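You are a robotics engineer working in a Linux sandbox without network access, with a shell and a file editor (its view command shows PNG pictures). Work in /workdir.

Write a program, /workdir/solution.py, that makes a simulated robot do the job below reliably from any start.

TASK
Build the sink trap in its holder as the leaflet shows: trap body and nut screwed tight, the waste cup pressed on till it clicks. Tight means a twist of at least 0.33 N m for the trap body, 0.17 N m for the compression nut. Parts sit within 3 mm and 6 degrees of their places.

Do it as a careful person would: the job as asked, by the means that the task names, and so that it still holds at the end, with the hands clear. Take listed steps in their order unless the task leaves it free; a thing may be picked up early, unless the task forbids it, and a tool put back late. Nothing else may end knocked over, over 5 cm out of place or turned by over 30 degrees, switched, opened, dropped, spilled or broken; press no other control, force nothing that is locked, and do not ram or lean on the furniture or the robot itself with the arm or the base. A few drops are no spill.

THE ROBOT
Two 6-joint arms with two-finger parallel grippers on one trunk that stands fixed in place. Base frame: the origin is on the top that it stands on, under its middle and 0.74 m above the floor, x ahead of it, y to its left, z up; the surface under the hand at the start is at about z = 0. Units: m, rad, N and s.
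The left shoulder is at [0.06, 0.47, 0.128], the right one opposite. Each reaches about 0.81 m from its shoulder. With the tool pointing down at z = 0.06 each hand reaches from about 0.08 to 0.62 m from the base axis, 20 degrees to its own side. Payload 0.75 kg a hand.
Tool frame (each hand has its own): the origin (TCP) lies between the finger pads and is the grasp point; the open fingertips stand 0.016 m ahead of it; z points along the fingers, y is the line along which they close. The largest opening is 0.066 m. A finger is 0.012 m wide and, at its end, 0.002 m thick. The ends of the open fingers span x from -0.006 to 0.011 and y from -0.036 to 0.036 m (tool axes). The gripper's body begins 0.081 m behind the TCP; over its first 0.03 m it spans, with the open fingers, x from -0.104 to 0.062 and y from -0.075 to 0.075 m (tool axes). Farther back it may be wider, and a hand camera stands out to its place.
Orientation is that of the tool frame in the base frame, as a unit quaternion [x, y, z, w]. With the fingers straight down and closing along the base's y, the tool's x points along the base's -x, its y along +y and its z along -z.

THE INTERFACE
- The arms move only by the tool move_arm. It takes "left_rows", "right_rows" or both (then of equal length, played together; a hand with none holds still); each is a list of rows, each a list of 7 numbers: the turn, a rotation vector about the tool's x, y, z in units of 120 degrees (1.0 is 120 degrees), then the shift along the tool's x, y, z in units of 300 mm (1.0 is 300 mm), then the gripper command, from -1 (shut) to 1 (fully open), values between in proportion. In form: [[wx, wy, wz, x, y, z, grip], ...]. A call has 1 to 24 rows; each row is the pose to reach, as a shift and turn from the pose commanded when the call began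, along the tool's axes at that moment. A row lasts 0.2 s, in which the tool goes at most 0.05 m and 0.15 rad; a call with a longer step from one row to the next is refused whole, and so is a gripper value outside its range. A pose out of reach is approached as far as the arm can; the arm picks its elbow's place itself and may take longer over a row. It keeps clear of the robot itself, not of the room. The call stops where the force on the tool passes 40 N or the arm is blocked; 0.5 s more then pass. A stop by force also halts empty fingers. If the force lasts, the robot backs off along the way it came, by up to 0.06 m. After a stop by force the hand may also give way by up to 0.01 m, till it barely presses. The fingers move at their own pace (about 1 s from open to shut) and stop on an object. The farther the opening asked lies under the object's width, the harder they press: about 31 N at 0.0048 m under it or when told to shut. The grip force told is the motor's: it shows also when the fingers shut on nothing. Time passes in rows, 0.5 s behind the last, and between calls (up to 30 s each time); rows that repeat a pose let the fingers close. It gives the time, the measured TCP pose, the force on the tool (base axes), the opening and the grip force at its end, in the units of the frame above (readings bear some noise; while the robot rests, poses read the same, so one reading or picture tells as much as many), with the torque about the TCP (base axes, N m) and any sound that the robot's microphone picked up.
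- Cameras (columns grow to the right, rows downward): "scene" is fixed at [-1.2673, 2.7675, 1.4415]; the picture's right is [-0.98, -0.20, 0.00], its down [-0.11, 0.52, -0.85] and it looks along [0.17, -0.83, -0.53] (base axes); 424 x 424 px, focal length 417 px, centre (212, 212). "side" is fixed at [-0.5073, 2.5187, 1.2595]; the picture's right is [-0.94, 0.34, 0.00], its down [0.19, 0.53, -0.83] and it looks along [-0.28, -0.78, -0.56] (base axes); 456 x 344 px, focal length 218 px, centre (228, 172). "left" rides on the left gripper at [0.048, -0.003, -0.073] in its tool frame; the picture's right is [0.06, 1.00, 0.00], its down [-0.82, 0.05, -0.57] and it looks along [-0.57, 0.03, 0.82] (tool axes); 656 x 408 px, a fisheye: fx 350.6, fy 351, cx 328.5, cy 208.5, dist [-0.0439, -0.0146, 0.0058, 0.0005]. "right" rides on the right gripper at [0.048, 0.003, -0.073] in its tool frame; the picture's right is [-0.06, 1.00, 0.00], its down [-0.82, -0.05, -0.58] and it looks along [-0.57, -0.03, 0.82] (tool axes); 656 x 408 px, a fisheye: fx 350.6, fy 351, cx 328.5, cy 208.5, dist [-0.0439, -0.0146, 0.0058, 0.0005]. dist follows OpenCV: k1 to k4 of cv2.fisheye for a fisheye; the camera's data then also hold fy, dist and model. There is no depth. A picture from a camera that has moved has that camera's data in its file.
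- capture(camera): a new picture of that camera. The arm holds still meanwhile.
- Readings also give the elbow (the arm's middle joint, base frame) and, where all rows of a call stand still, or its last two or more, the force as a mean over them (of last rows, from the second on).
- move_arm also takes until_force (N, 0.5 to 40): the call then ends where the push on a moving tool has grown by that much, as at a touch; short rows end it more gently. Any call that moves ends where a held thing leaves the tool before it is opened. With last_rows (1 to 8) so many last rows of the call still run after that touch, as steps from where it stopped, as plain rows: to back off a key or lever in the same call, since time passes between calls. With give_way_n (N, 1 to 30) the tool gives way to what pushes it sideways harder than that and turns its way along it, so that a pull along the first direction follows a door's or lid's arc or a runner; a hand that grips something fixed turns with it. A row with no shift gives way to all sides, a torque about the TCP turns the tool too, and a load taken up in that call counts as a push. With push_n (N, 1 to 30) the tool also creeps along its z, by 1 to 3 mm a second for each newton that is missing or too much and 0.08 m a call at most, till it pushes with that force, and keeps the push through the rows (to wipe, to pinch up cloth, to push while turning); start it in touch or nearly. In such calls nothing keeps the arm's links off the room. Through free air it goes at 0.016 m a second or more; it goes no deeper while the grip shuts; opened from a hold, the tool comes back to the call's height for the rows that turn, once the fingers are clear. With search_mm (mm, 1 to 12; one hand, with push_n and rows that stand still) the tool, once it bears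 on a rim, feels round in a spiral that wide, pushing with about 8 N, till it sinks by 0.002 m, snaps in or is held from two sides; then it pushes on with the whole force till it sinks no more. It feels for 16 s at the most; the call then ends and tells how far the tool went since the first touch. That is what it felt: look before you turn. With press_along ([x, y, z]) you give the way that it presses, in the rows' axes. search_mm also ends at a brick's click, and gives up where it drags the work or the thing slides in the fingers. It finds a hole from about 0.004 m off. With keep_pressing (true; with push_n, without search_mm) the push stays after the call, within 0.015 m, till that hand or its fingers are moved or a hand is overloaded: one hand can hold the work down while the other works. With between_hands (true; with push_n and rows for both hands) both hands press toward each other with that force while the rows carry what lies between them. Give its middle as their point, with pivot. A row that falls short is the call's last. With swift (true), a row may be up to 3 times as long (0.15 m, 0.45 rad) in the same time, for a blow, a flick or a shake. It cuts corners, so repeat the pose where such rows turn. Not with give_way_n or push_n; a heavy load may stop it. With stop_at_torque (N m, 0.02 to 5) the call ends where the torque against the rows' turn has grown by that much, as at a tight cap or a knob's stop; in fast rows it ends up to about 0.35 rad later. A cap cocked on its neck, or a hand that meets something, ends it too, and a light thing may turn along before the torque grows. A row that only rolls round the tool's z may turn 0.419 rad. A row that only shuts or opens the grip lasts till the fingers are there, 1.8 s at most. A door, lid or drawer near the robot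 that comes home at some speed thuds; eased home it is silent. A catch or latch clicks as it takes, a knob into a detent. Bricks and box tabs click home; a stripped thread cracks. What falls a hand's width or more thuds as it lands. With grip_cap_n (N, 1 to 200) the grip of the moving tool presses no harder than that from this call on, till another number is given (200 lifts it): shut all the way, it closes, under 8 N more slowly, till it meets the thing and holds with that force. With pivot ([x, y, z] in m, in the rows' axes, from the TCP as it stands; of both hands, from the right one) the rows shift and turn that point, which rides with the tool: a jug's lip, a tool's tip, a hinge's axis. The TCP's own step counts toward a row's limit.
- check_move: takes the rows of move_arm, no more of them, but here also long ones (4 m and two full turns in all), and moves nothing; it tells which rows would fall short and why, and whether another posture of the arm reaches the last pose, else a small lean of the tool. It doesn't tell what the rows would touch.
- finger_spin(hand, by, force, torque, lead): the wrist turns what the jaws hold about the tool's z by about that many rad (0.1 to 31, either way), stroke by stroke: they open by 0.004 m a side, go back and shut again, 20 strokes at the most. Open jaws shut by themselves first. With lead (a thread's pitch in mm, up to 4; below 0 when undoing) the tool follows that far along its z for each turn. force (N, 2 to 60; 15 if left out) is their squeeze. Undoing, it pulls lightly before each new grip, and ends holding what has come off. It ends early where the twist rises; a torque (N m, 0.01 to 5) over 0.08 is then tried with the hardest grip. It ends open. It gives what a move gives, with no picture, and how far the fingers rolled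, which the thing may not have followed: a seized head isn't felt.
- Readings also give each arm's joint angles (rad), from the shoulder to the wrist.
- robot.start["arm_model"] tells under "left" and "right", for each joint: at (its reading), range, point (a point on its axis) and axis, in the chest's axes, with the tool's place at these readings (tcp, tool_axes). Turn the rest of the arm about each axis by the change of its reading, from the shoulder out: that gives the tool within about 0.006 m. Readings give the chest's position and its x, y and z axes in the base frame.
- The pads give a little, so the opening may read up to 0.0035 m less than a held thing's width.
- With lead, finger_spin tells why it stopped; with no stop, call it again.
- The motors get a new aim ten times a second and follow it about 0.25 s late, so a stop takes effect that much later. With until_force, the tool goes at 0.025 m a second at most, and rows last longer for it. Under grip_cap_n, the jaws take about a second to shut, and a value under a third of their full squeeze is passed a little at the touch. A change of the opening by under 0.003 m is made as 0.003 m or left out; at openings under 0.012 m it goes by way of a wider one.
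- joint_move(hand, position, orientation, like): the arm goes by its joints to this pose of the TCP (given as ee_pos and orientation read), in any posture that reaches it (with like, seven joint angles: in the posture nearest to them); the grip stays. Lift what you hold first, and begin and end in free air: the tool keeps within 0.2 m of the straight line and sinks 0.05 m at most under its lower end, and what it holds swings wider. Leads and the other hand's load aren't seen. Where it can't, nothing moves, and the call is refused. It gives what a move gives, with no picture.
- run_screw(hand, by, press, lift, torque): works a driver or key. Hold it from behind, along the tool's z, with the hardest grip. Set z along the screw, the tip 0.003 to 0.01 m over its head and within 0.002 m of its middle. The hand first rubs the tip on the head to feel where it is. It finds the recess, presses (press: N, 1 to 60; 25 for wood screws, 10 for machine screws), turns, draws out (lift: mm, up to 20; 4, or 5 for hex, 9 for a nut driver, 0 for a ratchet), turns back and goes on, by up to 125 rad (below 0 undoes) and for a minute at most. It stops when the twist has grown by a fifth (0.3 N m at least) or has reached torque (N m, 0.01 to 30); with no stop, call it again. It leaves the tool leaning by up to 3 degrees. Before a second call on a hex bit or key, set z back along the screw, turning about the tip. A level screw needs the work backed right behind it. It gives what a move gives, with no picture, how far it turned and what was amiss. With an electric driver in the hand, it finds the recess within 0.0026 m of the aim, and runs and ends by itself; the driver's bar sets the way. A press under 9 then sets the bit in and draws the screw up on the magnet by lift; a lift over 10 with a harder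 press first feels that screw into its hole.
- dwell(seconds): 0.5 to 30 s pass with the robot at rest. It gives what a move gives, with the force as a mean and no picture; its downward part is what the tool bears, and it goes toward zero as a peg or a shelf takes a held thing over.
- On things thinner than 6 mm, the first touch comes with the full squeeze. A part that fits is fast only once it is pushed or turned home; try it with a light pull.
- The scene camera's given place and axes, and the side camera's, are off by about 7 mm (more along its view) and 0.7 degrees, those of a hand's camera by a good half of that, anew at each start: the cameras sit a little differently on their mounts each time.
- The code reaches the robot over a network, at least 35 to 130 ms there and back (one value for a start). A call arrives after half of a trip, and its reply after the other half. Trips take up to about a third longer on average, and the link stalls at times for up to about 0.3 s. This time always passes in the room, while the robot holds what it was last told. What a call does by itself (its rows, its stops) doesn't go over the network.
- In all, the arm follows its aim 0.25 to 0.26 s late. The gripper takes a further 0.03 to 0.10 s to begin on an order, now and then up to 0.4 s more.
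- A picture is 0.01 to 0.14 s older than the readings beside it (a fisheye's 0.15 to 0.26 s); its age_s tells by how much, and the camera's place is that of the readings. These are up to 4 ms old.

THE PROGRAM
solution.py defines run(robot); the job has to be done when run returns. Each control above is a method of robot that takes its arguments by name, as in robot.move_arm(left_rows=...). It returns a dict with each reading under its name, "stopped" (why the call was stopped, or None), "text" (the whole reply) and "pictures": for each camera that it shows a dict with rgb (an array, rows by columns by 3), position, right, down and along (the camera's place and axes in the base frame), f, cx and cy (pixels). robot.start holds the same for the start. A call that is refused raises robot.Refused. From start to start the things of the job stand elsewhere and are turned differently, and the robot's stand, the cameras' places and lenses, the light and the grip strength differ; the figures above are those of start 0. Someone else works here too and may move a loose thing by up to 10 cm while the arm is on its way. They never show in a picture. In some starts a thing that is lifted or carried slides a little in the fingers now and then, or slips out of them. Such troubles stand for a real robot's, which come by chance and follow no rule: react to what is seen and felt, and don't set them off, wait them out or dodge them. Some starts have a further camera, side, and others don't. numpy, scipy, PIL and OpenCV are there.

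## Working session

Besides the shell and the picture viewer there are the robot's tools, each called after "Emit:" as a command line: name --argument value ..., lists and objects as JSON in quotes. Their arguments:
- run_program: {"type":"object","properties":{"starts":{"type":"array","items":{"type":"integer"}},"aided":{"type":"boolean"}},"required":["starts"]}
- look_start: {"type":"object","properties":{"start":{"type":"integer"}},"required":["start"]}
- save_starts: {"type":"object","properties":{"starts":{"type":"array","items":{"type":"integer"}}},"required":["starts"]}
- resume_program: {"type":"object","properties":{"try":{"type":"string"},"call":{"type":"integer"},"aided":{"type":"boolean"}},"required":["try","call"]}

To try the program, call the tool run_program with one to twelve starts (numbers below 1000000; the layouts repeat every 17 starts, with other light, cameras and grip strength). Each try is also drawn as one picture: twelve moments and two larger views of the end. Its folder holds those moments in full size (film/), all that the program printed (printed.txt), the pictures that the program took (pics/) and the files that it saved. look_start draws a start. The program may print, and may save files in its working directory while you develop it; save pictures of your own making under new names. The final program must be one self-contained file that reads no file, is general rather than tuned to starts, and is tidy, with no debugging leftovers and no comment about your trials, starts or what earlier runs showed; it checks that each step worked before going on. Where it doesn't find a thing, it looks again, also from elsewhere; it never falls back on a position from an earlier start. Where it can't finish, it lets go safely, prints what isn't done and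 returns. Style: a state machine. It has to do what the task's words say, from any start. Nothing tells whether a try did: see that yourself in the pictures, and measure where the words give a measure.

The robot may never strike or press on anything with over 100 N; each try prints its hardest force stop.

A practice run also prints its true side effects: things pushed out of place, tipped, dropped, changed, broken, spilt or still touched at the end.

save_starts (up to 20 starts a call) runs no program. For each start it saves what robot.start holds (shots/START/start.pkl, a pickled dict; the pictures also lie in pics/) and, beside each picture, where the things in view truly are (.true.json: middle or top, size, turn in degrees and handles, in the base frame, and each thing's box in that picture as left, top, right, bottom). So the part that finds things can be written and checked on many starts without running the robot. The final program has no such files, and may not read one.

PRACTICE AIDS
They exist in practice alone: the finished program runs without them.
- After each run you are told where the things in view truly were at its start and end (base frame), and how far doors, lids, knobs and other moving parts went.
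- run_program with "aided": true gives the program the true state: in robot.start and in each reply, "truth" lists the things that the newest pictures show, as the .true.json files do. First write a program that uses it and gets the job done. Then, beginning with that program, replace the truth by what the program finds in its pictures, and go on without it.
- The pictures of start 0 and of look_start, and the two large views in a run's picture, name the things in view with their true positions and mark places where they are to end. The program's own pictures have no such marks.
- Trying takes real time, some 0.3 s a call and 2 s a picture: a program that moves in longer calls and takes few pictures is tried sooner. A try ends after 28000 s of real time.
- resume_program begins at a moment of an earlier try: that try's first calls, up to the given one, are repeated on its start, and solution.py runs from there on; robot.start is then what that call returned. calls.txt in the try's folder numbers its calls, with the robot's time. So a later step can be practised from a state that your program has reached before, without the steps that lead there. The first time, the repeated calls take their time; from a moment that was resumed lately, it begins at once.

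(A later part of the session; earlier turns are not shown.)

```bash
cd /workdir && cat src/50_plan.py mk.py
```

```text
# ---------------------------------------------------------------- planning

@dataclass
class Step:
    """One picture of the leaflet.  Lengths are in mm; heights are those of the part's foot over the table."""

    shape: Shape
    onto: Shape         # the part whose rim it has to meet
    entry: float        # the height at which it meets that rim
    rest: float         # the height to which it sinks by its weight
    seat: float         # the height at which it ends
    width: float        # between the fingers
    tips: float         # the fingertips over its foot
    squeeze: float      # N
    wall: float = 0     # the radius at which a ring is pinched
    torque: float = 0   # N m, if it is screwed
    ledge: tuple = ()   # where the fingertips press or turn it home: their gap, and their height over its foot
    press: float = 12   # N, the most with which they bear down then

    @property
    def opening(self):
        return min(WIDEST, (self.width + 12) * MM)


STEPS = [
    Step(BOWL, HOLDER, entry=39, rest=25, seat=25, width=58, tips=27, squeeze=25),
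    Step(CATCHER, BOWL, entry=87, rest=41, seat=41, width=13, tips=47, squeeze=20),
    Step(BOWL_SEAL, BOWL, entry=87, rest=71, seat=71, width=4, tips=1.7, squeeze=15, wall=26.3, ledge=(51, 5)),
    Step(BODY, BOWL, entry=87, rest=82, seat=76, width=41, tips=55, squeeze=25, ledge=(58, 8), press=15,
         torque=0.47),
    Step(PIPE, BODY, entry=144, rest=114, seat=114, width=32, tips=45, squeeze=20),
    Step(PIPE_SEAL, PIPE, entry=187, rest=144, seat=144, width=4, tips=4, squeeze=15, wall=18.4, ledge=(36.5, 8)),
    Step(THRUST_RING, PIPE, entry=187, rest=179, seat=152, width=41, tips=-1, squeeze=15, ledge=(36.5, 5)),
    Step(NUT, PIPE, entry=187, rest=140, seat=134, width=52, tips=7, squeeze=25, ledge=(52, 9), torque=0.34),
    Step(CUP, PIPE, entry=187, rest=174, seat=171, width=58, tips=19, squeeze=25, ledge=(28, 21), press=36),
    Step(STRAINER, CUP, entry=210, rest=192, seat=192, width=13, tips=20, squeeze=20),
]
SURVEY = [(0.27, 0.28, 0, -15), (0.30, 0.40, -60, -15), (0.30, 0.24, 70, -20), (0.24, 0.24, 100, -15),
          (0.28, 0.25, -90, 0), (0.22, 0.10, -20, -10)]     # x, y, yaw and lean of the left hand
HOVER = 0.02        # how far over a rim a part or the fingertips wait for a last look


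def tips_at(point, yaw, lean, aside=0.0):
    """The hand's pose with the lowest edge of its fingertips at the point, or so far aside of it."""
    axes = hand_axes(yaw, lean)
    return Pose(point - axes @ [(2 + 8 * np.sin(lean)) * MM, aside, 16 * MM], axes)


def clearance(pose, opening, places, but=None, load=np.zeros((0, 3))):
    """The distance of the hand and its load from the parts, the mast and the ground beyond the parts.

    That ground is kept clear of for the leaflet and whatever else stands there.
    """
    hand = pose.outward(HAND_POINTS)
    fingers = FINGER_POINTS + np.sign(FINGER_POINTS) * [0, opening / 2, 0]
    points = np.vstack([hand, pose.outward(fingers), pose.outward(load)])
    feet = np.array([place.p for place in places.values()] + [[0.33, -0.3, 0]])
    x, y, z = points.T
    gaps = [hand[:, 2] - 0.008,
            np.maximum(feet[:, 0].max() + 0.07 + 0.35 * z - x, z - 0.28),
            np.maximum(y - feet[:, 1].min() + 0.07, z - 0.085),
            np.hypot(x - 0.03, y) - 0.06]
    for shape, place in places.items():
        if shape is not but:
            gaps.append(np.maximum(apart(points, place.p) - shape.radius, z - place.p[2] - shape.height))
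    return np.concatenate(gaps).min()


def survey_poses(arm):
    poses = (Pose([x, arm.side * y, 0.2], hand_axes(arm.side * yaw * DEG, lean * DEG)) for x, y, yaw, lean in SURVEY)
    return list(filter(arm.reaches, poses))


def level_spots(places):
    """Where a part can be put down once the spot is free: where parts stand, and before and behind the holder."""
    return ([place.p for shape, place in places.items() if shape not in RINGS + [HOLDER]]
            + [places[HOLDER].p + [way, 0, 0] for way in (-0.14, 0.14)])


def cramp(arm, pose):
    """The cost of a pose near the arm's own foot."""
    return 40 * max(0.035 - arm.leeway(pose), 0)


def plan_way(arm, goal, places, carried, load):
    """The corners of a way up, across and down that is as low as clears everything, bowed round the mast if need be."""
    def room(pose):
        return min(clearance(pose, arm.opening, places, carried, load), 3 * arm.leeway(pose) + 0.015)

    def lack(pose):
        wanted = min(HOVER, *(free + 0.3 * norm(pose.p - end.p) for end, free in zip(ends, rooms)))
        return max(wanted - 0.005 - room(pose), 0)

    first, last = ends = arm.pose, goal
    rooms, ways = [room(end) for end in ends], []
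    for height, bow in product(max(first.p[2], last.p[2]) + np.arange(0, 0.2, 0.02), (0, 8 * DEG)):
        first, last = (next(arm.leanings(end.raised(height - end.p[2])), low) for end, low in zip(ends, (first, last)))
        across = arm.between(first, last)
        middle = across[(len(across) - 1) // 2].swung(arm.side * bow, arm.shoulder)
        ways.append((max(map(lack, arm.between(first, middle) + arm.between(middle, last))), (first, middle, last)))
        if not ways[-1][0]:
            break
    least = min(short for short, _ in ways)
    tr('TIGHTWAY', np.r_[least, rooms] / MM) if least > .003 else 0
    if least > HOVER:
        raise Setback("there is no free way")
    return next(corners for short, corners in ways if short < least + 0.002)


def plan_view(arm, point, distance, swing, places):
    """A free pose that has the point in view, from as near that distance and side as can be, or None."""
    options = []
    for lean, more, farther in product(range(-30, 50, 5), (0, 25, 50, 75, -20, -45), (0, 0.04, 0.08, 0.14)):
        yaw = arm.bearing(point) + (swing + np.sign(swing) * more) * DEG
        pose = arm.aimed_at(point, distance + farther, yaw, lean * DEG)
        if arm.reaches(pose, 0.003):
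            options.append(((abs(lean - 15) + abs(more)) * DEG + 9 * farther + 0.4 * cramp(arm, pose), pose))
    poses = (pose for _, pose in sorted(options, key=lambda option: option[0]))
    return next((pose for pose in poses if clearance(pose, WIDEST, places) > HOVER and arm.confirms(pose)), None)


def plan_grasp(arms, step, places):
    """The arm and the grasp for a part, leaning just as far as it takes to reach the trap with it.

    Where that is cramped, an easier grasp serves to move the part to an open spot first.
    """
    point = places[step.shape].p + step.tips * MM * UP
    above = np.r_[places[step.onto].p[:2], (step.entry + step.tips) * MM + HOVER + 0.01]
    leans, options = np.arange(-30, 51, 5) * DEG, []
    for arm, aside in product([arm for arm in arms if arm.side * point[1] > -0.1], {step.wall * MM, -step.wall * MM}):
        direct = [lean for lean in leans if arm.reaches(tips_at(above, arm.bearing(above), lean, aside), 0.003)]
        for lean, swing in product(leans if direct else [], np.arange(-135, 136, 15) * DEG):
            grasp = tips_at(point, arm.bearing(point) + swing, lean, aside)
            if arm.reaches(grasp, 0.01) and arm.reaches(grasp.raised(LAST_DROP)):
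                room = clearance(grasp, step.opening, places, step.shape)
                cost = (abs(lean) if lean in direct else min(np.abs(direct)) + 0.5 * abs(lean) + 0.4) + 0.1 * abs(swing)
                cost += max(40 * (0.025 - room), cramp(arm, grasp))
                cost += 3 * grasp.R[0, 1] ** 4 * (step.shape in RINGS)      # the rings' rests run along x
                options += [(cost, arm, grasp)] * bool(room > 0)
    for _, arm, grasp in sorted(options, key=lambda option: option[0]):
        if arm.confirms(grasp):
            return arm, grasp
    raise Setback("no free grasp is in reach")


def plan_stroke(arms, point, places, sweeps, yaw=None):
    """The arm, its pose with the fingertips astride the point, and the widest sweep by which it can roll from there.

    Where a yaw is given, the fingers close across it.
    """
    loose = {shape: place for shape, place in places.items() if shape is HOLDER or apart(place.p, point) > 0.02}
    options = []
    for arm in arms:
        bearing = arm.bearing(point)
        upright = next(arm.leanings(Pose(point + FINGERTIPS + LAST_DROP * UP, hand_axes(bearing, 0))), None)
        for sweep in np.array(sweeps if upright else []) * DEG:
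            rolls = np.arange(-90, 91, 30) * DEG - sweep / 2 if yaw is None else wrap(bearing - yaw + np.r_[0, np.pi])
            for roll in rolls:
                poses = [upright * Pose(R=about_z(roll + angle)) for angle in np.linspace(0, sweep, 9)]
                room = min(clearance(pose.raised(-LAST_DROP), WIDEST, loose) for pose in poses)
                if room > -0.015 and all(map(arm.reaches, poses)):
                    cost = norm(point - arm.shoulder) - 20 * upright.tilt - 0.3 * sweep + 0.1 * abs(roll + sweep / 2)
                    options.append((cost - 100 * min(room, 0), arm, poses[0].raised(-LAST_DROP), sweep))
    if not options:
        raise Setback("the trap is out of reach")
    return min(options, key=lambda option: option[0])[1:]
#!/usr/bin/env python3
# usage: mk.py [from=RUN:tag] [stop=tag] [exp=file] [loud=1] | final
import sys,glob,re
o=dict(a.split('=') if '=' in a else (a,1) for a in sys.argv[1:])
src=''.join(open(f).read() for f in sorted(glob.glob('/workdir/src/*.py')))
if 'final' not in o:
    res=None
    if 'from' in o:
        r,t=o['from'].split(':')
        if t.isdigit():
            import pickle
            d=glob.glob(f'/workdir/runs/{r}*/')[0]; f=open(d+'views.pkl','rb')
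            while (v:=pickle.load(f))['n']!=int(t): pass
            pickle.dump(dict(v,state=o.get('state')),open(f'/workdir/dev/ck_{r}_{t}.pkl','wb'))
        c=[f'/workdir/dev/ck_{r}_{t}.pkl'] if t.isdigit() else sorted(glob.glob(f'/workdir/runs/{r}*/ck/*_{t}.pkl')+glob.glob(f'/workdir/runs/{r}*/ck/{t}.pkl'),key=lambda p:int(p.split('/')[-1].split('_')[0])); res=c[0]; print('resume',res)
    B=src[src.index('class Builder'):]
    states=sorted(set(n for n in re.findall(r'"(\w+)"',B) if f'    def {n}(self):' in B))
    src+=f"\nRESUME={res!r}; STOP={o.get('stop')!r}; STATES={states}; QUIET={'loud' not in o}\n"+open('/workdir/dev/hooks.py').read()
    if 'exp' in o: src+=open(o['exp']).read()
else:
    src=''.join(l for l in src.splitlines(True) if not l.strip().startswith('tr('))
compile(src,'s','exec'); open('/workdir/solution.py','w').write(src)
```

```bash
cd /workdir && head -c 29000 src/60_builder.py
```

```text
# ----------------------------------------------------------- state machine

RETRY_SHIFTS = np.array([(0, 0, 0), (0, 0, 0), (2.5, 0, 0), (-2.5, 0, 0), (0, 2.5, 0), (0, -2.5, 0)]) * MM
PITCH = 3 * MM
NOTCH = 1.2 * DEG
OPEN_RANGE = 0.42   # the distance from the shoulder at which the hand can lean any way
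PATIENCE = 8        # visits to one state with one part


class Builder:
    """Each state is a method that returns the next state's name or raises a Setback."""

    def __init__(self, robot):
        self.robot = robot
        self.arms = [Arm(robot, name) for name in ("left", "right")]
        self.viewer = None      # the arm that has last measured the trap
        self.places = {}        # where each thing was last seen
        self.spots = []         # level places where parts have stood
        self.done = 0           # steps of the leaflet
        self.visits = Counter()     # to each state in this step
        self.snug = self.fastened = False
        self.held = None        # the part in the tool's frame
        self.goal = None        # the part as it meets the rim

    def run(self, state="survey"):
        while state:
            self.visits[state] += 1
            try:
                state = getattr(self, state)() if self.visits[state] <= PATIENCE else "give_up"
            except (Setback, self.robot.Refused) as setback:
                print(f"{self.step.shape.name}, {state}: {setback}")
                state = None if state == "give_up" else "recover"
        if self.done < len(STEPS):
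            print("Not done:", ", ".join(step.shape.name for step in STEPS[self.done:]))

    @property
    def step(self):
        return STEPS[min(self.done, len(STEPS) - 1)]

    @property
    def stack(self):
        return [HOLDER] + [step.shape for step in STEPS[:self.done]]

    @property
    def trap(self):
        """The places of the holder and of all that is set in it."""
        return {shape: place for shape, place in self.places.items() if apart(place.p, self.places[HOLDER].p) < 0.02}

    @property
    def load(self):
        """Points of the held part, in the tool's frame."""
        return self.held.outward(self.step.shape.edges[::9, 0]) if self.held else np.zeros((0, 3))

    def on_axis(self, height):
        return np.r_[self.places[HOLDER].p[:2], height * MM]

    # Moving and looking.

    def travel(self, goal, rest=2):
        carried = self.step.shape if self.held else None
        self.arm.go(*plan_way(self.arm, goal, self.places, carried, self.load), goal, rest=rest)

    def park(self):
        self.travel(Pose([0.3, self.arm.side * 0.37, 0.2], hand_axes(-self.arm.side * 0.5, 0)), rest=0)

    def use(self, arm):
        if arm is not self.arm:
            self.park()
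            self.arm = arm

    def nearest(self, point):
        return min(self.arms, key=lambda arm: norm(point - arm.shoulder))

    def take_over(self, arm):
        """Lets an arm that comes to work on the trap see it for itself, as the two calibrations differ a little."""
        self.use(arm)
        if self.viewer is not arm:
            self.view_trap()

    def view_trap(self):
        """Looks at the trap from two sides and takes its axis from its highest rim."""
        trap = self.trap
        rim = [step.onto for step in STEPS if step.onto in trap][-1]
        views = self.look_at(trap[rim].p + rim.crown, 0.17)
        found = pin_down(views, rim, trap[rim], 6, 7, neighbours(rim, trap[rim], trap))
        tr('axis', round(found.support, 2), found.count, (found.pose.p - trap[rim].p) / MM, round(wrap(found.pose.yaw - trap[rim].yaw, 60 * DEG) / DEG))
        if found.support > 0.4:
            trap[rim] = found.pose
            for shape, place in trap.items():
                self.places[shape] = Pose(np.r_[found.pose.p[:2], place.p[2]], place.R)
        self.viewer = self.arm
        return views

    def look_at(self, point, distance, close_up=True):
        views = []
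        for swing in (-28, 28):
            pose = plan_view(self.arm, point, distance, swing + 7 * (self.visits["recover"] % 3), self.places)
            if pose:
                self.travel(pose)
                views.append(self.arm.look(close_up))
        return views

    def holding(self):
        return self.held is not None and self.arm.gap > 0.3 * self.step.width * MM

    def upright_at(self, point):
        """The held part standing at the point, turned so that the wrist is straight."""
        return Pose(point, about_z(self.arm.bearing(point) + np.pi / 2 - heading(self.held.R[1])))

    def put_down(self, spots):
        """Stands the held part on the first of the spots that is free and in reach."""
        arm, step = self.arm, self.step
        for spot, swing in product(spots, np.array([0, 30, -30, 60, -60, 90, -90, 120, -120]) * DEG):
            place = self.upright_at(spot).swung(swing, spot)
            pose = place * self.held.inverse()
            if arm.reaches(pose, 0.01) and clearance(pose, step.opening, self.places, step.shape, self.load) > 0.005:
                break
        else:
            raise Setback("no spot is free")
        tr('putdown', place.p / MM)
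        self.travel(arm.within_reach(pose.raised(HOVER)))
        if arm.lower(place, self.held) > 6 * MM:
            raise Setback("something is in the way")
        arm.grip(step.opening)
        self.places[step.shape], self.held = place, None
        arm.lift(0.008)
        arm.rise(step.shape.height - step.tips * MM + HOVER)
        arm.opening = WIDEST

    def close(self, width, squeeze):
        self.arm.grip(0, squeeze)
        if abs(self.arm.gap / MM - width + 1) > min(3.5, width / 2):
            raise Setback("the fingers did not close on it")

    def measure(self):
        """Looks at the part in the hand."""
        if not self.holding():
            raise Setback("the hand is empty")
        view, hand = self.arm.look(), self.arm.pose.inverse()
        found = find_in_hand(view, self.step.shape, self.held, [(shape, hand * self.places[shape]) for shape in self.stack])
        tr('held', self.arm.gap, round(found.support, 2), found.pose.twist_from(self.held) / doubt(1, 1, 1, 1))
        if found.support > 0.35 and found.count > 35:
            self.held = found.pose
        return view

    def sight(self):
        """Measures the part in the hand and the rim under it in one picture; tells whether that rim is there."""
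        step, view = self.step, self.measure()
        place, rim = self.places[step.onto], self.on_axis(step.entry)
        screens = [(shape, self.places[shape]) for shape in self.stack if shape is not step.onto]
        found = seek([view], step.onto, place, 4, 0, screens=screens + [(step.shape, self.arm.pose * self.held)])
        ray, shift = unit(rim - view.camera.p), found.pose.p - place.p
        shift -= ray * (shift @ ray)
        tr('target', round(found.support, 2), found.count, shift / MM)
        if found.support > 0.5 and found.count > 45:
            self.goal = Pose(rim + shift, self.goal.R)
        return found.support > 0.3

    @property
    def miss(self):
        return (self.arm.pose * self.held).p - self.goal.p

    @property
    def headroom(self):
        """The height of the tool at which the fingertips are clear of the trap."""
        return max(self.step.entry * MM, self.step.rest * MM + self.step.shape.height) + FINGERTIPS[2] + HOVER

    def straddle(self, height, opening, sweeps, yaw=None):
        """Brings the fingers over the trap; returns their pose at that height (mm) on its axis, and a free sweep."""
        self.take_over(plan_stroke(self.arms, self.on_axis(height), self.places, sweeps, yaw)[0])
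        arm, pose, sweep = plan_stroke([self.arm], self.on_axis(height), self.places, sweeps, yaw)
        tr('straddle', arm.name, round(180 - pose.tilt / DEG), round(sweep / DEG), round(arm.joints_for(pose)[5] / DEG))
        over = arm.within_reach(pose.raised(self.headroom - pose.p[2]))
        arm.opening = opening
        self.travel(over, rest=1)
        arm.settle(over)
        return pose, sweep

    def withdraw(self):
        """Lifts the open fingers clear of the trap."""
        arm = self.arm
        arm.lift(0.02)
        arm.rise(max(self.headroom - arm.pose.p[2], 0.005))
        arm.opening = WIDEST

    def back_off(self):
        """Opens the hand and takes it up from wherever it is."""
        arm = self.arm
        arm.ease_off()
        arm.grip(max(arm.opening, self.step.opening))
        arm.rise(0.04)
        arm.opening = WIDEST

    def resume(self):
        """The state in which to go on with an empty hand."""
        return "inspect" if self.step.shape in self.trap else "locate"

    # The states.

    def survey(self):
        """Looks over the table with both hands and calibrates them."""
        for arm in self.arms:
            arm.go(survey_poses(arm)[0])
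        views = []
        for arm in self.arms:
            for pose in survey_poses(arm):
                arm.go(pose, rest=2)
                views.append(arm.look(close_up=False))
            spots, scores = max((search([view], HOLDER, TABLE_MIDDLE, 0.3, 0, 2 * MM) for view in views[-2:]),
                                key=lambda result: result[1].max())
            holder = spots[np.argmax(scores)] + HOLDER.crown
            for swing, least_lean, distance in ((-50, 0, 0.2), (0, 25, 0.27), (50, 0, 0.2), (0, -15, 0.17)):
                poses = [arm.aimed_at(holder, distance, arm.bearing(holder) + swing * DEG, lean * DEG)
                         for lean in range(least_lean, 50, 5)]
                poses = [pose.raised(max(0.12 - pose.p[2], 0)) for pose in poses]
                for pose in [pose for pose in poses if arm.reaches(pose, 0.005)][:1]:
                    arm.go(pose, rest=2)
                    views.append(arm.look(close_up=False))
            self.arm = arm
            self.park()
        self.places = calibrate(self.arms, views)
        self.spots = level_spots(self.places)
        return "locate"

    def locate(self):
        """Takes a close look at where the next part was last seen."""
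        shape = self.step.shape
        if shape not in self.places:
            return "search"
        place = self.places[shape]
        self.take_over(self.nearest(place.p))
        views = self.look_at(place.p + shape.height / 2 * UP, 0.18)
        found = pin_down(views, shape, place, 5, 5, neighbours(shape, place, self.places))
        tr('locate', round(found.support, 2), found.count, found.pose.twist_from(place) / doubt(1, 1, 1, 1), round(found.pose.yaw / DEG))
        if found.support < (0.45 if shape in RINGS else 0.35):
            return "search"
        self.places[shape] = found.pose
        return "pick"

    def search(self):
        """Looks for a missing part all over the table."""
        shape = self.step.shape
        last = self.places.pop(shape, Pose(TABLE_MIDDLE)).p
        views = []
        for arm in sorted(self.arms, key=lambda arm: norm(last - arm.shoulder)):
            self.use(arm)
            for pose in survey_poses(arm):
                if clearance(pose, WIDEST, self.places) > HOVER:
                    self.travel(pose)
                    views.append(arm.look(close_up=False))
            found = find(views, shape, TABLE_MIDDLE, TABLE_SPAN, self.places, (0, 4, 12, 25))
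            tr('search', found and (round(found.support, 2), found.pose.p / MM))
            if found:
                self.places[shape] = found.pose
                return "locate"
        return "give_up"

    def find_trap(self):
        """Looks where the holder stands now; what is built in it has gone along."""
        last = self.places[HOLDER]
        loose = {shape: place for shape, place in self.places.items() if shape not in self.trap}
        self.use(self.nearest(last.p))
        self.viewer = None
        found = find(self.look_at(last.p + HOLDER.crown, 0.25), HOLDER, last.p, 0.15, loose)
        if not found:
            raise Setback("the holder is not in sight")
        tr('trap', round(found.support, 2), (found.pose.p - last.p) / MM, wrap(found.pose.yaw - last.yaw, HOLDER.period) / DEG)
        angle, shift = wrap(found.pose.yaw - last.yaw, HOLDER.period), (found.pose.p - last.p) * [1, 1, 0]
        for shape, place in self.trap.items():
            self.places[shape] = place.swung(angle, last.p).shifted(shift)
        return self.resume()

    def pick(self):
        step, shape = self.step, self.step.shape
        arm, grasp = plan_grasp(self.arms, step, self.places)
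        self.take_over(arm)
        rise = shape.height - step.tips * MM + HOVER
        self.travel(arm.within_reach(grasp.shifted(grasp.R[:, 2] * rise / grasp.R[2, 2])))
        views = [arm.look()]
        found = seek(views, shape, self.places[shape], 5, 0)
        if found.support < 0.45:
            found = seek(views, shape, self.places[shape], 8, 6)
        shift = found.pose.p - self.places[shape].p
        tr('pick', arm.name, 'lean', round(180 - grasp.tilt / DEG), round(found.support, 2), found.count, shift / MM)
        if found.support < 0.37:
            raise Setback("it is no longer there")
        grasp, place = grasp.shifted(shift), self.places[shape].shifted(shift)
        arm.opening = step.opening
        arm.go(arm.within_reach(grasp.raised(rise - 0.005)))
        if arm.descend(grasp) > 5 * MM:
            raise Setback("the fingers met something")
        self.close(step.width, step.squeeze)
        self.held = arm.pose.inverse() * place
        self.snug = self.fastened = False
        arm.lift(0.008, self.held)
        arm.rise(HOVER, rest=2)
        self.measure()
        return "carry"

    def carry(self):
        """Brings the part over the trap, upright, and the bowl with its flats along the holder's."""
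        step, arm = self.step, self.arm
        self.goal = self.upright_at(self.on_axis(step.entry))
        if step.shape is BOWL:
            self.goal = self.goal.swung(wrap(self.places[HOLDER].yaw - self.goal.yaw, BOWL.period), self.goal.p)
        if not arm.reaches(self.goal.raised(HOVER + 0.005) * self.held.inverse(), 0):
            return "regrip"
        self.travel(self.goal.raised(HOVER + 0.01) * self.held.inverse(), rest=0)
        arm.go(self.goal.raised(HOVER) * self.held.inverse(), rest=1)
        return "align"

    def regrip(self):
        """Puts the part down on an open spot, where it can be gripped in a better way."""
        self.put_down(sorted(self.spots, key=lambda spot: abs(apart(spot, self.arm.shoulder) - OPEN_RANGE)))
        return "locate"

    def align(self):
        step, arm = self.step, self.arm
        if not self.sight() and not self.visits["find_trap"]:
            self.put_down([self.places[step.shape].p] + self.spots)
            return "find_trap"
        if (arm.pose * self.held).tilt > 4 * DEG and self.visits["carry"] < 4:
            return "carry"
        if step.shape in RINGS:
            return "centre"
        shift = RETRY_SHIFTS[self.visits["insert"] % len(RETRY_SHIFTS)]
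        self.goal = self.goal.shifted(about_z(arm.bearing(self.goal.p)) @ shift)
        arm.settle(self.goal.raised(max(self.miss[2], 0.008)), self.held)
        return "insert"

    def centre(self):
        """Centres a ring on the rim, as low as can be with the fingertips still clear of it."""
        arm = self.arm
        for attempt in range(5):
            depth = self.held.inward(TIP_CORNERS)[:, 2].min()
            arm.lower(self.goal.raised(2 * MM), self.held, stride=2.5 * MM, exact=True, until=MM)
            arm.settle(self.goal.raised(self.miss[2]), self.held, within=0.5 * MM)
            arm.lower(self.goal.raised(MM - depth), self.held, stride=MM, exact=True, until=MM)
            self.sight()
            spare = arm.pose.outward(TIP_CORNERS)[:, 2].min() - self.goal.p[2]
            tr('miss', self.miss / MM, round(spare / MM, 1), arm.push)
            if norm(self.miss[:2]) < (1 + 0.3 * attempt) * MM and 0.5 * MM < spare < 4 * MM:
                return "release" if self.step.wall else "insert"
            arm.lift(2 * MM - self.miss[2], self.held)
        raise Setback("it does not come over the rim")

    def insert(self):
        """Lowers the part into its place, twisting it to and fro if it sticks."""
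        step, arm = self.step, self.arm
        rest = self.goal.raised((step.rest - step.entry) * MM)
        for listener in self.arms:
            listener.clicks = 0
        arm.lower(self.goal.raised(MM), self.held, stride=2.5 * MM)
        left = arm.lower(rest, self.held, gain=0.25)
        for angle in (5, -5, 10, -10, 15, -15):
            if left < 3 * MM:
                break
            for _ in range(4):
                arm.step(Pose((arm.pose * self.held).p, about_z(angle * DEG) @ rest.R), self.held, 0, 0.35)
            left = arm.lower(Pose(rest.p, about_z((arm.pose * self.held).yaw)), self.held, gain=0.25)
            tr('twist', angle, round(left / MM, 1))
        self.measure()
        part = arm.pose * self.held
        tr('miss', (part.p - rest.p) / MM, round(part.tilt / DEG))
        if part.p[2] > rest.p[2] + 3.5 * MM or part.tilt > 10 * DEG:
            raise Setback("it missed the rim")
        return "release"

    def release(self):
        self.arm.grip(self.step.opening)
        self.held = None
        self.places[self.step.shape] = Pose(self.on_axis(self.step.rest), self.goal.R)
        self.withdraw()
        return "inspect"

    def inspect(self):
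        """Looks whether the part sits in its place, and decides what it still needs."""
        step, shape = self.step, self.step.shape
        views = self.view_trap()
        seat = Pose(self.on_axis(step.seat), about_z(self.places[shape].yaw))
        screens = [(other, self.places[other]) for other in self.stack]
        found = pin_down(views, shape, seat.raised(4 * MM), 4, 8, screens)
        off = found.pose.p - seat.p
        tr('inspect', round(found.support, 2), found.count, off / MM, round(found.pose.yaw / DEG))
        seen = found.support > (0.38 if shape in RINGS else 0.3) and norm(off[:2]) < 5 * MM
        seated = seen and off[2] < 3 * MM
        if shape in RINGS:
            hung = seek_askew(views, shape, self.on_axis(step.entry - 6), (15, 30, 45, 60), 10, 6, screens)
            tr('hung', round(hung.support, 2), round(hung.pose.tilt / DEG)) if hung.support > .35 else 0
            top = hung.pose.outward(shape.edges[:, 0])[:, 2].max()
            hangs = hung.support > max(found.support, 0.45) and top > seat.p[2] + shape.height + 5 * MM
            if hangs and top > (step.entry + 2) * MM:
                self.places[shape] = hung.pose
                return "unhook"
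            if hangs or (seen and not seated):
                return "press"
        if not seen:
            return "search" if self.visits["find_trap"] else "find_trap"
        self.places[shape] = Pose(seat.p + off * UP, about_z(found.pose.yaw))
        if step.torque and not self.snug:
            return "screw"
        if step.torque and seated and not self.fastened:
            return "tighten"
        if shape is CUP and not self.fastened:
            return "press"
        if not seated:
            self.snug = self.fastened = False
            raise Setback("it is not home")
        self.done += 1
        self.visits.clear()
        return "locate" if self.done < len(STEPS) else "finish"

    def unhook(self):
        """With one fingertip, pushes the high side of a ring that hangs on the rim outward, then presses on it."""
        step, ring = self.step, self.places[self.step.shape]
        outward, neck = -unit(ring.R[:, 2] * [1, 1, 0]), -step.shape.marks[1][0] * MM
        inside = (ring.outward(step.shape.height * UP) - self.on_axis(0)) @ outward + neck * np.cos(ring.tilt) - 0.011
        gap = 0.036 if step.onto is BOWL else 0     # astride the catcher's stem
        pose, _ = self.straddle(step.entry, gap, (0,), heading(outward) + 90 * DEG)
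        arm, tip = self.arm, Pose(TIP_CORNERS.mean(axis=0) + [0, np.sign(outward @ pose.R[:, 1]) * gap / 2, 0])
        axis = Pose(self.on_axis(step.entry + 1.5 + 5 * abs(pose.R[2, 0])), pose.R)
        over = axis.shifted(inside * outward).raised(0.025)
        arm.go(arm.within_reach(over * tip.inverse()))
        arm.descend(axis.shifted(inside * outward) * tip.inverse())
        for radius in np.r_[np.arange(inside, neck - 3 * MM, 4 * MM), neck - 2 * MM, neck - 6 * MM]:
            arm.settle(axis.shifted(radius * outward), tip)
        arm.lift(0.011, tip)
        edge = axis.shifted((neck - 1.3 * MM) * outward)
        arm.settle(edge.raised(0.011), tip, within=0.6 * MM)
        arm.lower(edge, tip, stride=2 * MM, exact=True)
        self.withdraw()
        return "inspect"

    def screw(self):
        """Runs the part down its thread in strokes, with a light grip, till it is snug."""
        step, foot = self.step, self.places[self.step.shape].p[2]
        pose, sweep = self.straddle(foot / MM + step.tips + 2, step.opening, (144, 96))
        arm, way = self.arm, max(foot - step.seat * MM, 0)
        arm.descend(pose)
        for sunk in np.arange(0, way + 1.5 * PITCH, PITCH * sweep / (2 * np.pi)):
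            arm.settle(pose.raised(-min(sunk, way)))
            start = arm.backward(arm.command)[5]
            self.close(step.width, 10)
            stopped = arm.roll(sweep, pace=6 * DEG, stop_at_torque=0.12)
            tr('stroke', (arm.pose.p - pose.raised(-min(sunk, way)).p) / MM, round(arm.joints[5] / DEG), arm.push, arm.read("wrist_torque")[2], arm.gap)
            arm.grip(step.opening)
            if stopped:
                break
            arm.roll(arm.sense * (start - arm.backward(arm.command)[5]))
        self.snug = True
        self.withdraw()
        return "inspect"

    def tighten(self):
        """Turns the part on by degrees with the hardest grip, bearing down so that the holder stays put."""
        step, place = self.step, self.places[self.step.shape]
        width, height = step.ledge
        outlet = place.yaw if step.shape.period else None
        pose, sweep = self.straddle(step.seat + height, WIDEST, (45, 30), outlet)
        arm, twists = self.arm, [0.0, 0.0]
        if arm.descend(pose) > 4 * MM:
            raise Setback("the fingers met something")
        self.close(width, 200)
        tr('hard', arm.read("grasp_force"), arm.gap, (arm.pose.p - pose.p) / MM)
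        arm.bear_down(step.press)
        while min(twists[-2:]) < step.torque and len(twists) * NOTCH < sweep:
            arm.roll(NOTCH if twists[-1] < step.torque else 0)
            twists.append(arm.read("wrist_torque")[2])
            tr('tighten', 0, 0, '%d/%d' % (100 * twists[-1], arm.push))
        tr('turned', (arm.pose.twist_from(pose) / doubt(1, 1, 1, 1))[[0, 1, 2, 5]], arm.gap, arm.read("wrist_force"))
        self.fastened = self.snug = min(twists[-2:]) >= step.torque
        arm.ease_off()
        arm.grip(WIDEST)
        self.withdraw()
        if not self.fastened:
            raise Setback("it is not tight yet")
        return "inspect"

    def press(self):
        """Presses the part home with the fingertips; the cup has to click."""
        step = self.step
        gap, height = step.ledge
        pose, _ = self.straddle(step.seat + height, gap * MM, (0,))
        left = self.arm.descend(pose, exact=False)
        if not any(arm.clicks for arm in self.arms):
            self.arm.bear_down(step.press)
        tr('press', round(left / MM, 1), (self.arm.pose.p - pose.p) / MM, self.arm.read("wrist_force"))
        self.fastened = any(arm.clicks for arm in self.arms) or step.shape is not CUP
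        self.arm.ease_off()
        self.withdraw()
        if not self.fastened:
            raise Setback("it did not click")
        return "inspect"

    def recover(self):
        """Gets the hand clear after a setback and takes the step up again where it stands."""
        arm, shape = self.arm, self.step.shape
        if not self.places:
            return "survey"
        if self.holding():
            arm.lift(0.012, self.held)
            self.measure()
            return "carry"
        if self.held:
            self.places[shape], self.held = Pose((arm.pose * self.held).p * [1, 1, 0]), None
            if shape in self.trap:
                self.places[shape] = Pose(self.on_axis(self.step.rest))
        self.back_off()
        return self.resume()

    def give_up(self):
        """Puts back what the hand holds."""
        if self.holding():
            self.put_down([self.places[self.step.shape].p] + self.spots)
        self.back_off()
        self.park()

    def finish(self):
        self.park()
        print("The sink trap is built.")


def run(robot):
    Builder(robot).run()
```

```bash
cd /workdir && tail -c +29001 src/60_builder.py
```

```text
(no output)
```

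```bash
cd /workdir/dev && cat lib.py hooks.py h7.py h9.py h5.py h6.py ed.py; ls; ls ../runs | tail -30
```

```text
import glob,time
from u import *
exec(compile(''.join(open(f).read() for f in sorted(glob.glob('/workdir/src/*.py'))),'src','exec'))
open('/tmp/src.py','w').write(''.join(open(f).read() for f in sorted(glob.glob('/workdir/src/*.py'))))
class Rb:
    def check_move(s,**k): return {"text":""}
    def __init__(s,st): s.start=st
BY={s.name:s for s in SHAPES}
def tfoot(t):
    o=np.r_[t['centre'][:2],t['foot_top_z'][0]]
    if t['name']=='trap body': o=o-about_z(np.radians(t['yaw']))@[.01,0,0]
    return Pose(o,about_z(t['yaw']*DEG))
def survey(path):
    st,L=pickle.load(open(path,'rb')); rb=Rb(st); A={h:Arm(rb,h) for h in('left','right')}; V=[]
    for tag,h,rep,p,tr in L:
        A[h].reply=rep; V.append(View(A[h],p))
    return A,V
def over(v,items,k=2,mask=True):
    im=cv2.resize(v.picture['rgb'].astype(np.uint8),None,fx=k,fy=k,interpolation=cv2.INTER_CUBIC)
    if mask:
        cs,_=cv2.findContours(cv2.resize(v.free,None,fx=k,fy=k),cv2.RETR_LIST,cv2.CHAIN_APPROX_NONE); cv2.drawContours(im,cs,-1,(0,255,255))
    for sh,po in items:
        P,N=v.outline(sh,po,[i for i in items if i[0] is not sh and hasattr(i[0],'hides')])
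        o,w=v.match(sh.tint,P,N,2); w=w/(1+(1.25*o)**2)
        for u,ww in zip(v.project(P),w): cv2.circle(im,tuple(np.round((u+.5)*k-.5).astype(int).tolist()),1 if k>1 else 0,(0,255,0) if ww>.5 else (255,0,255),-1)
    return im
SURV=sorted(glob.glob('/workdir/runs/00[89]_*/log.pkl'))
def _dec(x,A):
    if not isinstance(x,tuple): return x
    return {'#P':lambda:Pose(x[1],x[2]),'#S':lambda:BY[x[1]],'#A':lambda:A[x[1]],'#D':lambda:{_dec(k,A):_dec(v,A) for k,v in x[1]},'#L':lambda:[_dec(v,A) for v in x[1]]}[x[0]]()
def restore(ck):
    B=Builder(Rb(ck['start'])); A={a.name:a for a in B.arms}
    for k,v in ck['B'].items():
        try: setattr(B,k,_dec(v,A))
        except AttributeError: pass
    for h in A:
        for k,v in ck['A'][h].items(): setattr(A[h],k,_dec(v,A))
    return B,A
def views(run,sel=None):
    out=[]
    for path in sorted(glob.glob(f'/workdir/runs/{run}*/views.pkl')):
        f=open(path,'rb')
        while 1:
            try: d=pickle.load(f)
            except EOFError: break
            if sel and not (sel(d) if callable(sel) else d['n'] in sel or d['tag'] in sel): continue
            B,A=restore(d); v=View(A[d['arm']],d['pic'],d.get('close',False)); v.B=B; v.n=d['n']; v.tag=d['tag']; v.run=path.split('/')[-2]; v.T={t['name']:t for t in d['truth'] or []}; out.append(v)
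    return out
def moves(run):
    f=open(glob.glob(f'/workdir/runs/{run}*/moves.pkl')[0],'rb'); L=[]
    while 1:
        try: L.append(pickle.load(f))
        except EOFError: break
    return {k:np.array([d[k] for d in L]) for k in L[0]}
def tr(*a,**k): pass

# ======== dev hooks
import pickle,os,sys,traceback
np.set_printoptions(precision=2,suppress=True,linewidth=200)
_BY={s.name:s for s in SHAPES}
def _enc(x):
    if isinstance(x,Pose): return ('#P',x.p,x.R)
    if isinstance(x,Shape): return ('#S',x.name)
    if isinstance(x,Arm): return ('#A',x.name)
    if isinstance(x,Counter): return x
    if isinstance(x,dict): return ('#D',[(_enc(k),_enc(v)) for k,v in x.items()])
    if isinstance(x,(list,tuple)): return ('#L',[_enc(v) for v in x])
    if isinstance(x,View): return None
    return x
def _dec(x,A):
    if not isinstance(x,tuple): return x
    return {'#P':lambda:Pose(x[1],x[2]),'#S':lambda:_BY[x[1]],'#A':lambda:A[x[1]],'#D':lambda:{_dec(k,A):_dec(v,A) for k,v in x[1]},'#L':lambda:[_dec(v,A) for v in x[1]]}[x[0]]()
_TR=open('trace.txt','w'); _print=print
def tr(*a,**k): _print(*a,file=_TR,flush=True,**k)
def print(*a,**k):
    tr(*a,**k)
    if not QUIET: _print(*a,**k)
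class _Proxy:
    def __init__(s,r,n,start): s.r=r; s.n=n; s.start=start; s.truth=None; s.clock=0
    def __getattr__(s,k):
        f=getattr(s.r,k)
        if k=='Refused': return f
        def g(**kw):
            s.n+=1; rep=f(**kw); s.clock=rep.get('clock',s.clock)
            if k=='capture': s.truth=rep.get('truth')
            else:
                extra=[l for l in rep['text'].split('\n') if not l.startswith(('left_','right_','left joints','right joints','clock','chest','hardest','stops so','head pan','every row is in'))]
                if extra: tr('   #%d %s:'%(s.n,k),' | '.join(extra)[:600])
            rep.pop('truth',None)
            return rep
        return g
def run(robot):
    ck=pickle.load(open(RESUME,'rb')) if RESUME else None
    start=ck['start'] if ck else {k:v for k,v in robot.start.items() if k!='pictures'}
    if not ck: start['pictures']={h:{k:v for k,v in robot.start['pictures'][h].items() if k!='rgb'} for h in('left','right')}
    rb=_Proxy(robot,ck['n'] if ck else 0,start); B=Builder(rb); A={a.name:a for a in B.arms}; tag=['']
    os.makedirs('ck',exist_ok=True); VF=open('views.pkl','wb')
    def dump(): return dict(n=rb.n,start=start,B={k:_enc(v) for k,v in B.__dict__.items() if k!='robot' and not callable(v)},A={h:{k:_enc(v) for k,v in a.__dict__.items() if k!='robot'} for h,a in A.items()})
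    if ck:
        for k,v in ck['B'].items(): setattr(B,k,_dec(v,A))
        for h in A:
            for k,v in ck['A'][h].items(): setattr(A[h],k,_dec(v,A))
    if ck and not B.spots:
        import glob
        c0=pickle.load(open(sorted(glob.glob(os.path.dirname(RESUME)+'/*_0locate.pkl'))[0],'rb'))
        B.spots=level_spots(_dec(c0['B']['places'],A))
    look,step=Arm.look,Arm.step
    def look2(a,*r,**k):
        v=look(a,*r,**k); pickle.dump(dict(dump(),tag=tag[0],arm=a.name,pic=v.picture,truth=rb.truth,close=v.close_up),VF); VF.flush()
        if rb.truth and B.done<len(STEPS) and B.places:
            tr('   view',rb.n,[(t['name'][-6:],t['centre'][:2],t['foot_top_z'],t['tilt'],t.get('yaw')) for t in rb.truth if t['name'] in(B.step.shape.name,B.step.onto.name)])
        else: tr('   view',rb.n)
        return v
    def step2(a,goal,frame,*r,**k):
        e=step(a,goal,frame,*r,**k); tr('      s',rb.n,(e/MM).round(1),((a.pose*frame).twist_from(goal)[3:]/DEG).round(1),a.read('wrist_force')); return e
    Arm.look,Arm.step=look2,step2
    play=Arm.play; MF=open('moves.pkl','wb')
    def play2(a,c,**k):
        r=play(a,c,**k); pickle.dump(dict(n=rb.n,t=rb.clock,tag=tag[0],arm=a.name,rows=len(c),qc=a.backward(a.command),q=a.backward(a.reading),qj=a.joints,p=a.pose.p,F=a.read('wrist_force'),T=a.read('wrist_torque'),gap=a.gap,drag=a.drag),MF); MF.flush(); return r
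    Arm.play=play2
    class Stop(BaseException): pass
    def wrapst(name):
        f=getattr(B,name)
        def g():
            tag[0]=f'{B.done}{name}'; tr(f'== {tag[0]} call {rb.n} t {rb.clock}')
            pickle.dump(dict(dump(),state=name),open(f'ck/{rb.n}_{tag[0]}.pkl','wb'))
            if tag[0]==STOP or name==STOP: raise Stop()
            return f()
        g.__name__=name; setattr(B,name,g)
    for name in STATES: wrapst(name)
    try:
        if 'experiment' in globals(): experiment(B,rb)
        elif ck: B.run(ck['state'])
        else: B.run()
    except Stop: pass
    except Exception: _print(traceback.format_exc()[-400:]); tr(traceback.format_exc())
    _print('END',tag[0],rb.n)
from lib import *
ims=[];tn=[]
for v in views('044_start138',lambda d:d['tag'] in('6pick','6align') and d['n']<720)[1:]+views('045',['6centre'])[1:2]:
    B=v.B; hand=B.arm.pose.inverse(); scr=[(s, hand * B.places[s]) for s in B.stack]; sh=B.step.shape
    l=fit([v.from_hand()], sh, B.held, doubt(3, 3, 5, 5), (8, 5, 3, 2, 2), scr); g=find_in_hand(v,sh,B.held,scr)
    for f in l,g: print(round(f.support,2),f.count,(f.pose.p/MM).round(1),(f.pose.twist_from(B.held)/doubt(1,1,1,1)).round(1))
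    print('   est',((B.arm.pose*g.pose).p/MM).round(1),round((B.arm.pose*g.pose).tilt/DEG),(B.places[PIPE].p/MM).round(1),[(t['centre'][:2],t['foot_top_z'],t['tilt']) for n,t in v.T.items() if n in('thrust ring','inlet pipe')])
    im=over(v,[(THRUST_RING,B.arm.pose*g.pose)],k=3,mask=False); ims.append(im[270:620,720:1280])
    t=cv2.resize(v.tinted('blue'),None,fx=3,fy=3)[270:620,720:1280]; tn.append(np.dstack([np.clip(128+1.3*t,0,255)]*3))
cv2.imwrite('/tmp/a.png',np.vstack([np.hstack(ims),np.hstack(tn)])[...,::-1])
from lib import *
import sys
OLD=dict(TINTS); ex=lambda a,b:300*(a-b)/(a+b+60)
NEW=dict(OLD,red=lambda r,g,b:ex(r,g),green=lambda r,g,b:ex(g,r),blue=lambda r,g,b:ex(b,r))
for k,sh,h,o in (('6',THRUST_RING,5,20.5),('5',PIPE_SEAL,8,20.5)):
 for tag in 'align','inspect','locate':
  V=[v for r in('039_start10','039_start11','044_start14') for v in views(r,[k+tag]) if tag!='inspect' or v.T.get(sh.name,{}).get('tilt',9)<3][::1 if tag=='align' else 2][:10]
  for name,T in(('old',OLD),('new',NEW)):
    TINTS.update(T)
    def fits(s):
        if tag=='align': return [(fit([v.from_hand()], s, v.B.held, doubt(3, 3, 5, 5), (4, 2, 2)),v.B.held) for v in V]
        P=[v.B.places[sh] if tag=='locate' else Pose(v.B.on_axis(v.B.step.seat)) for v in V]
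        return [(fit([v], s, p, doubt(3, 1, .01, .01), (6,4, 2, 2),neighbours(sh,p,v.B.places) if tag=='inspect' else ()),p) for v,p in zip(V,P)]
    def mk(x):
        i,c,d=x; return Shape('x',sh.tint,(12,),sh.marks,[Solid([(i,d),(i+d,0),(o-c,0),(o,c),(o,h-c),(o-c,h),(i+d,h),(i,h-d)])])
    score=lambda s:np.mean([f.support for f,_ in fits(s)])
    x=np.array([16.5,.8,.8]); best=score(mk(x))
    for d in(.3,.3,.15):
        for j in range(3):
            for sg in(1,-1):
                y=x.copy(); y[j]+=sg*d
                s=score(mk(y))
                if s>best: best,x=s,y; break
    print(sh.name,tag,name,x.round(2),round(score(sh),2),round(best,2),(np.median([f.pose.p-p.p for f,p in fits(mk(x))],axis=0)/MM).round(1))
from lib import *
import sys,collections
R=collections.defaultdict(list)
for run in sys.argv[1:]:
  for path in sorted(glob.glob(f'/workdir/runs/{run}*')):
    for v in views(path.split('/')[-1],lambda d:d['tag'] in('1insert','6insert','7insert')):
        B=v.B; hand=B.arm.pose.inverse(); scr=[(s, hand * B.places[s]) for s in B.stack]; sh=B.step.shape
        l=fit([v.from_hand()], sh, B.held, doubt(3, 3, 5, 5), (8, 5, 3, 2, 2), scr); g=find_in_hand(v,sh,B.held,scr)
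        d=lambda f:'%d/%d(%.0f,%.0f)'%(f.support*100,f.count,norm(f.pose.twist_from(B.held)[:3])/MM,norm(f.pose.twist_from(B.held)[3:])/DEG)
        R[v.tag].append(d(l)+('>'+d(g) if g.count!=l.count else ''))
for k,r in R.items(): print(k,*r)
from lib import *
import sys,collections
R=collections.defaultdict(list)
for run in sys.argv[1:]:
  for path in sorted(glob.glob(f'/workdir/runs/{run}*')):
    V=views(path.split('/')[-1],['2inspect','5inspect','6inspect'])
    for vs in zip(V[::2],V[1::2]):
        B=vs[0].B; B.look_at=lambda *a:vs; t=vs[0].T.get(B.step.shape.name); z=t and round(t['foot_top_z'][1]*1000-B.step.seat-B.step.shape.height*1000)
        R[vs[0].tag].append('%s%s'%(B.inspect()[0],z))
for k,r in R.items(): print(k,*r)

def sub(f,a,b):
    s=open(f).read(); assert s.count(a)==1,(f,a,s.count(a)); open(f,'w').write(s.replace(a,b))
def between(f,a,b,new):
    s=open(f).read(); i=s.index(a); j=s.index(b,i+1) if b else len(s); open(f,'w').write(s[:i]+new+s[j:])
H,A,S,V,C,P,B=['/workdir/src/'+n+'.py' for n in '00_head 10_arm 20_shapes 30_vision 40_calib 50_plan 60_builder'.split()]
ba.py
base0.py
c1.py
c2.py
c3.py
c4.py
ck_016_206.pkl
ck_016_269.pkl
cr2.py
crop.py
e1.py
e2.py
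e3.py
e4.py
e5.py
e6.py
ed.py
f1.py
f2.py
g1.py
h1.py
h2.py
h3.py
h4.py
h5.py
h6.py
h7.py
h8.py
h9.py
hooks.py
k0.py
lib.py
p1.py
p2.py
p3.py
p4.py
poses2.pkl
q.py
ref.py
rs.py
rt.py
show.py
st.py
st2.py
survey_run.py
t1.py
t2.py
t3.py
t4.py
tv.py
u.py
v1.py
x1.py
x2.py
z1.py
037_start104
038_start105
039_start108
039_start109
039_start110
039_start111
039_start112
039_start113
039_start114
039_start117
040_start117
041_start117
042_start117
043_start120
043_start122
043_start123
043_start125
043_start130
043_start131
043_start132
043_start135
044_start136
044_start138
044_start141
044_start143
044_start144
044_start145
044_start146
044_start149
045_start138
```

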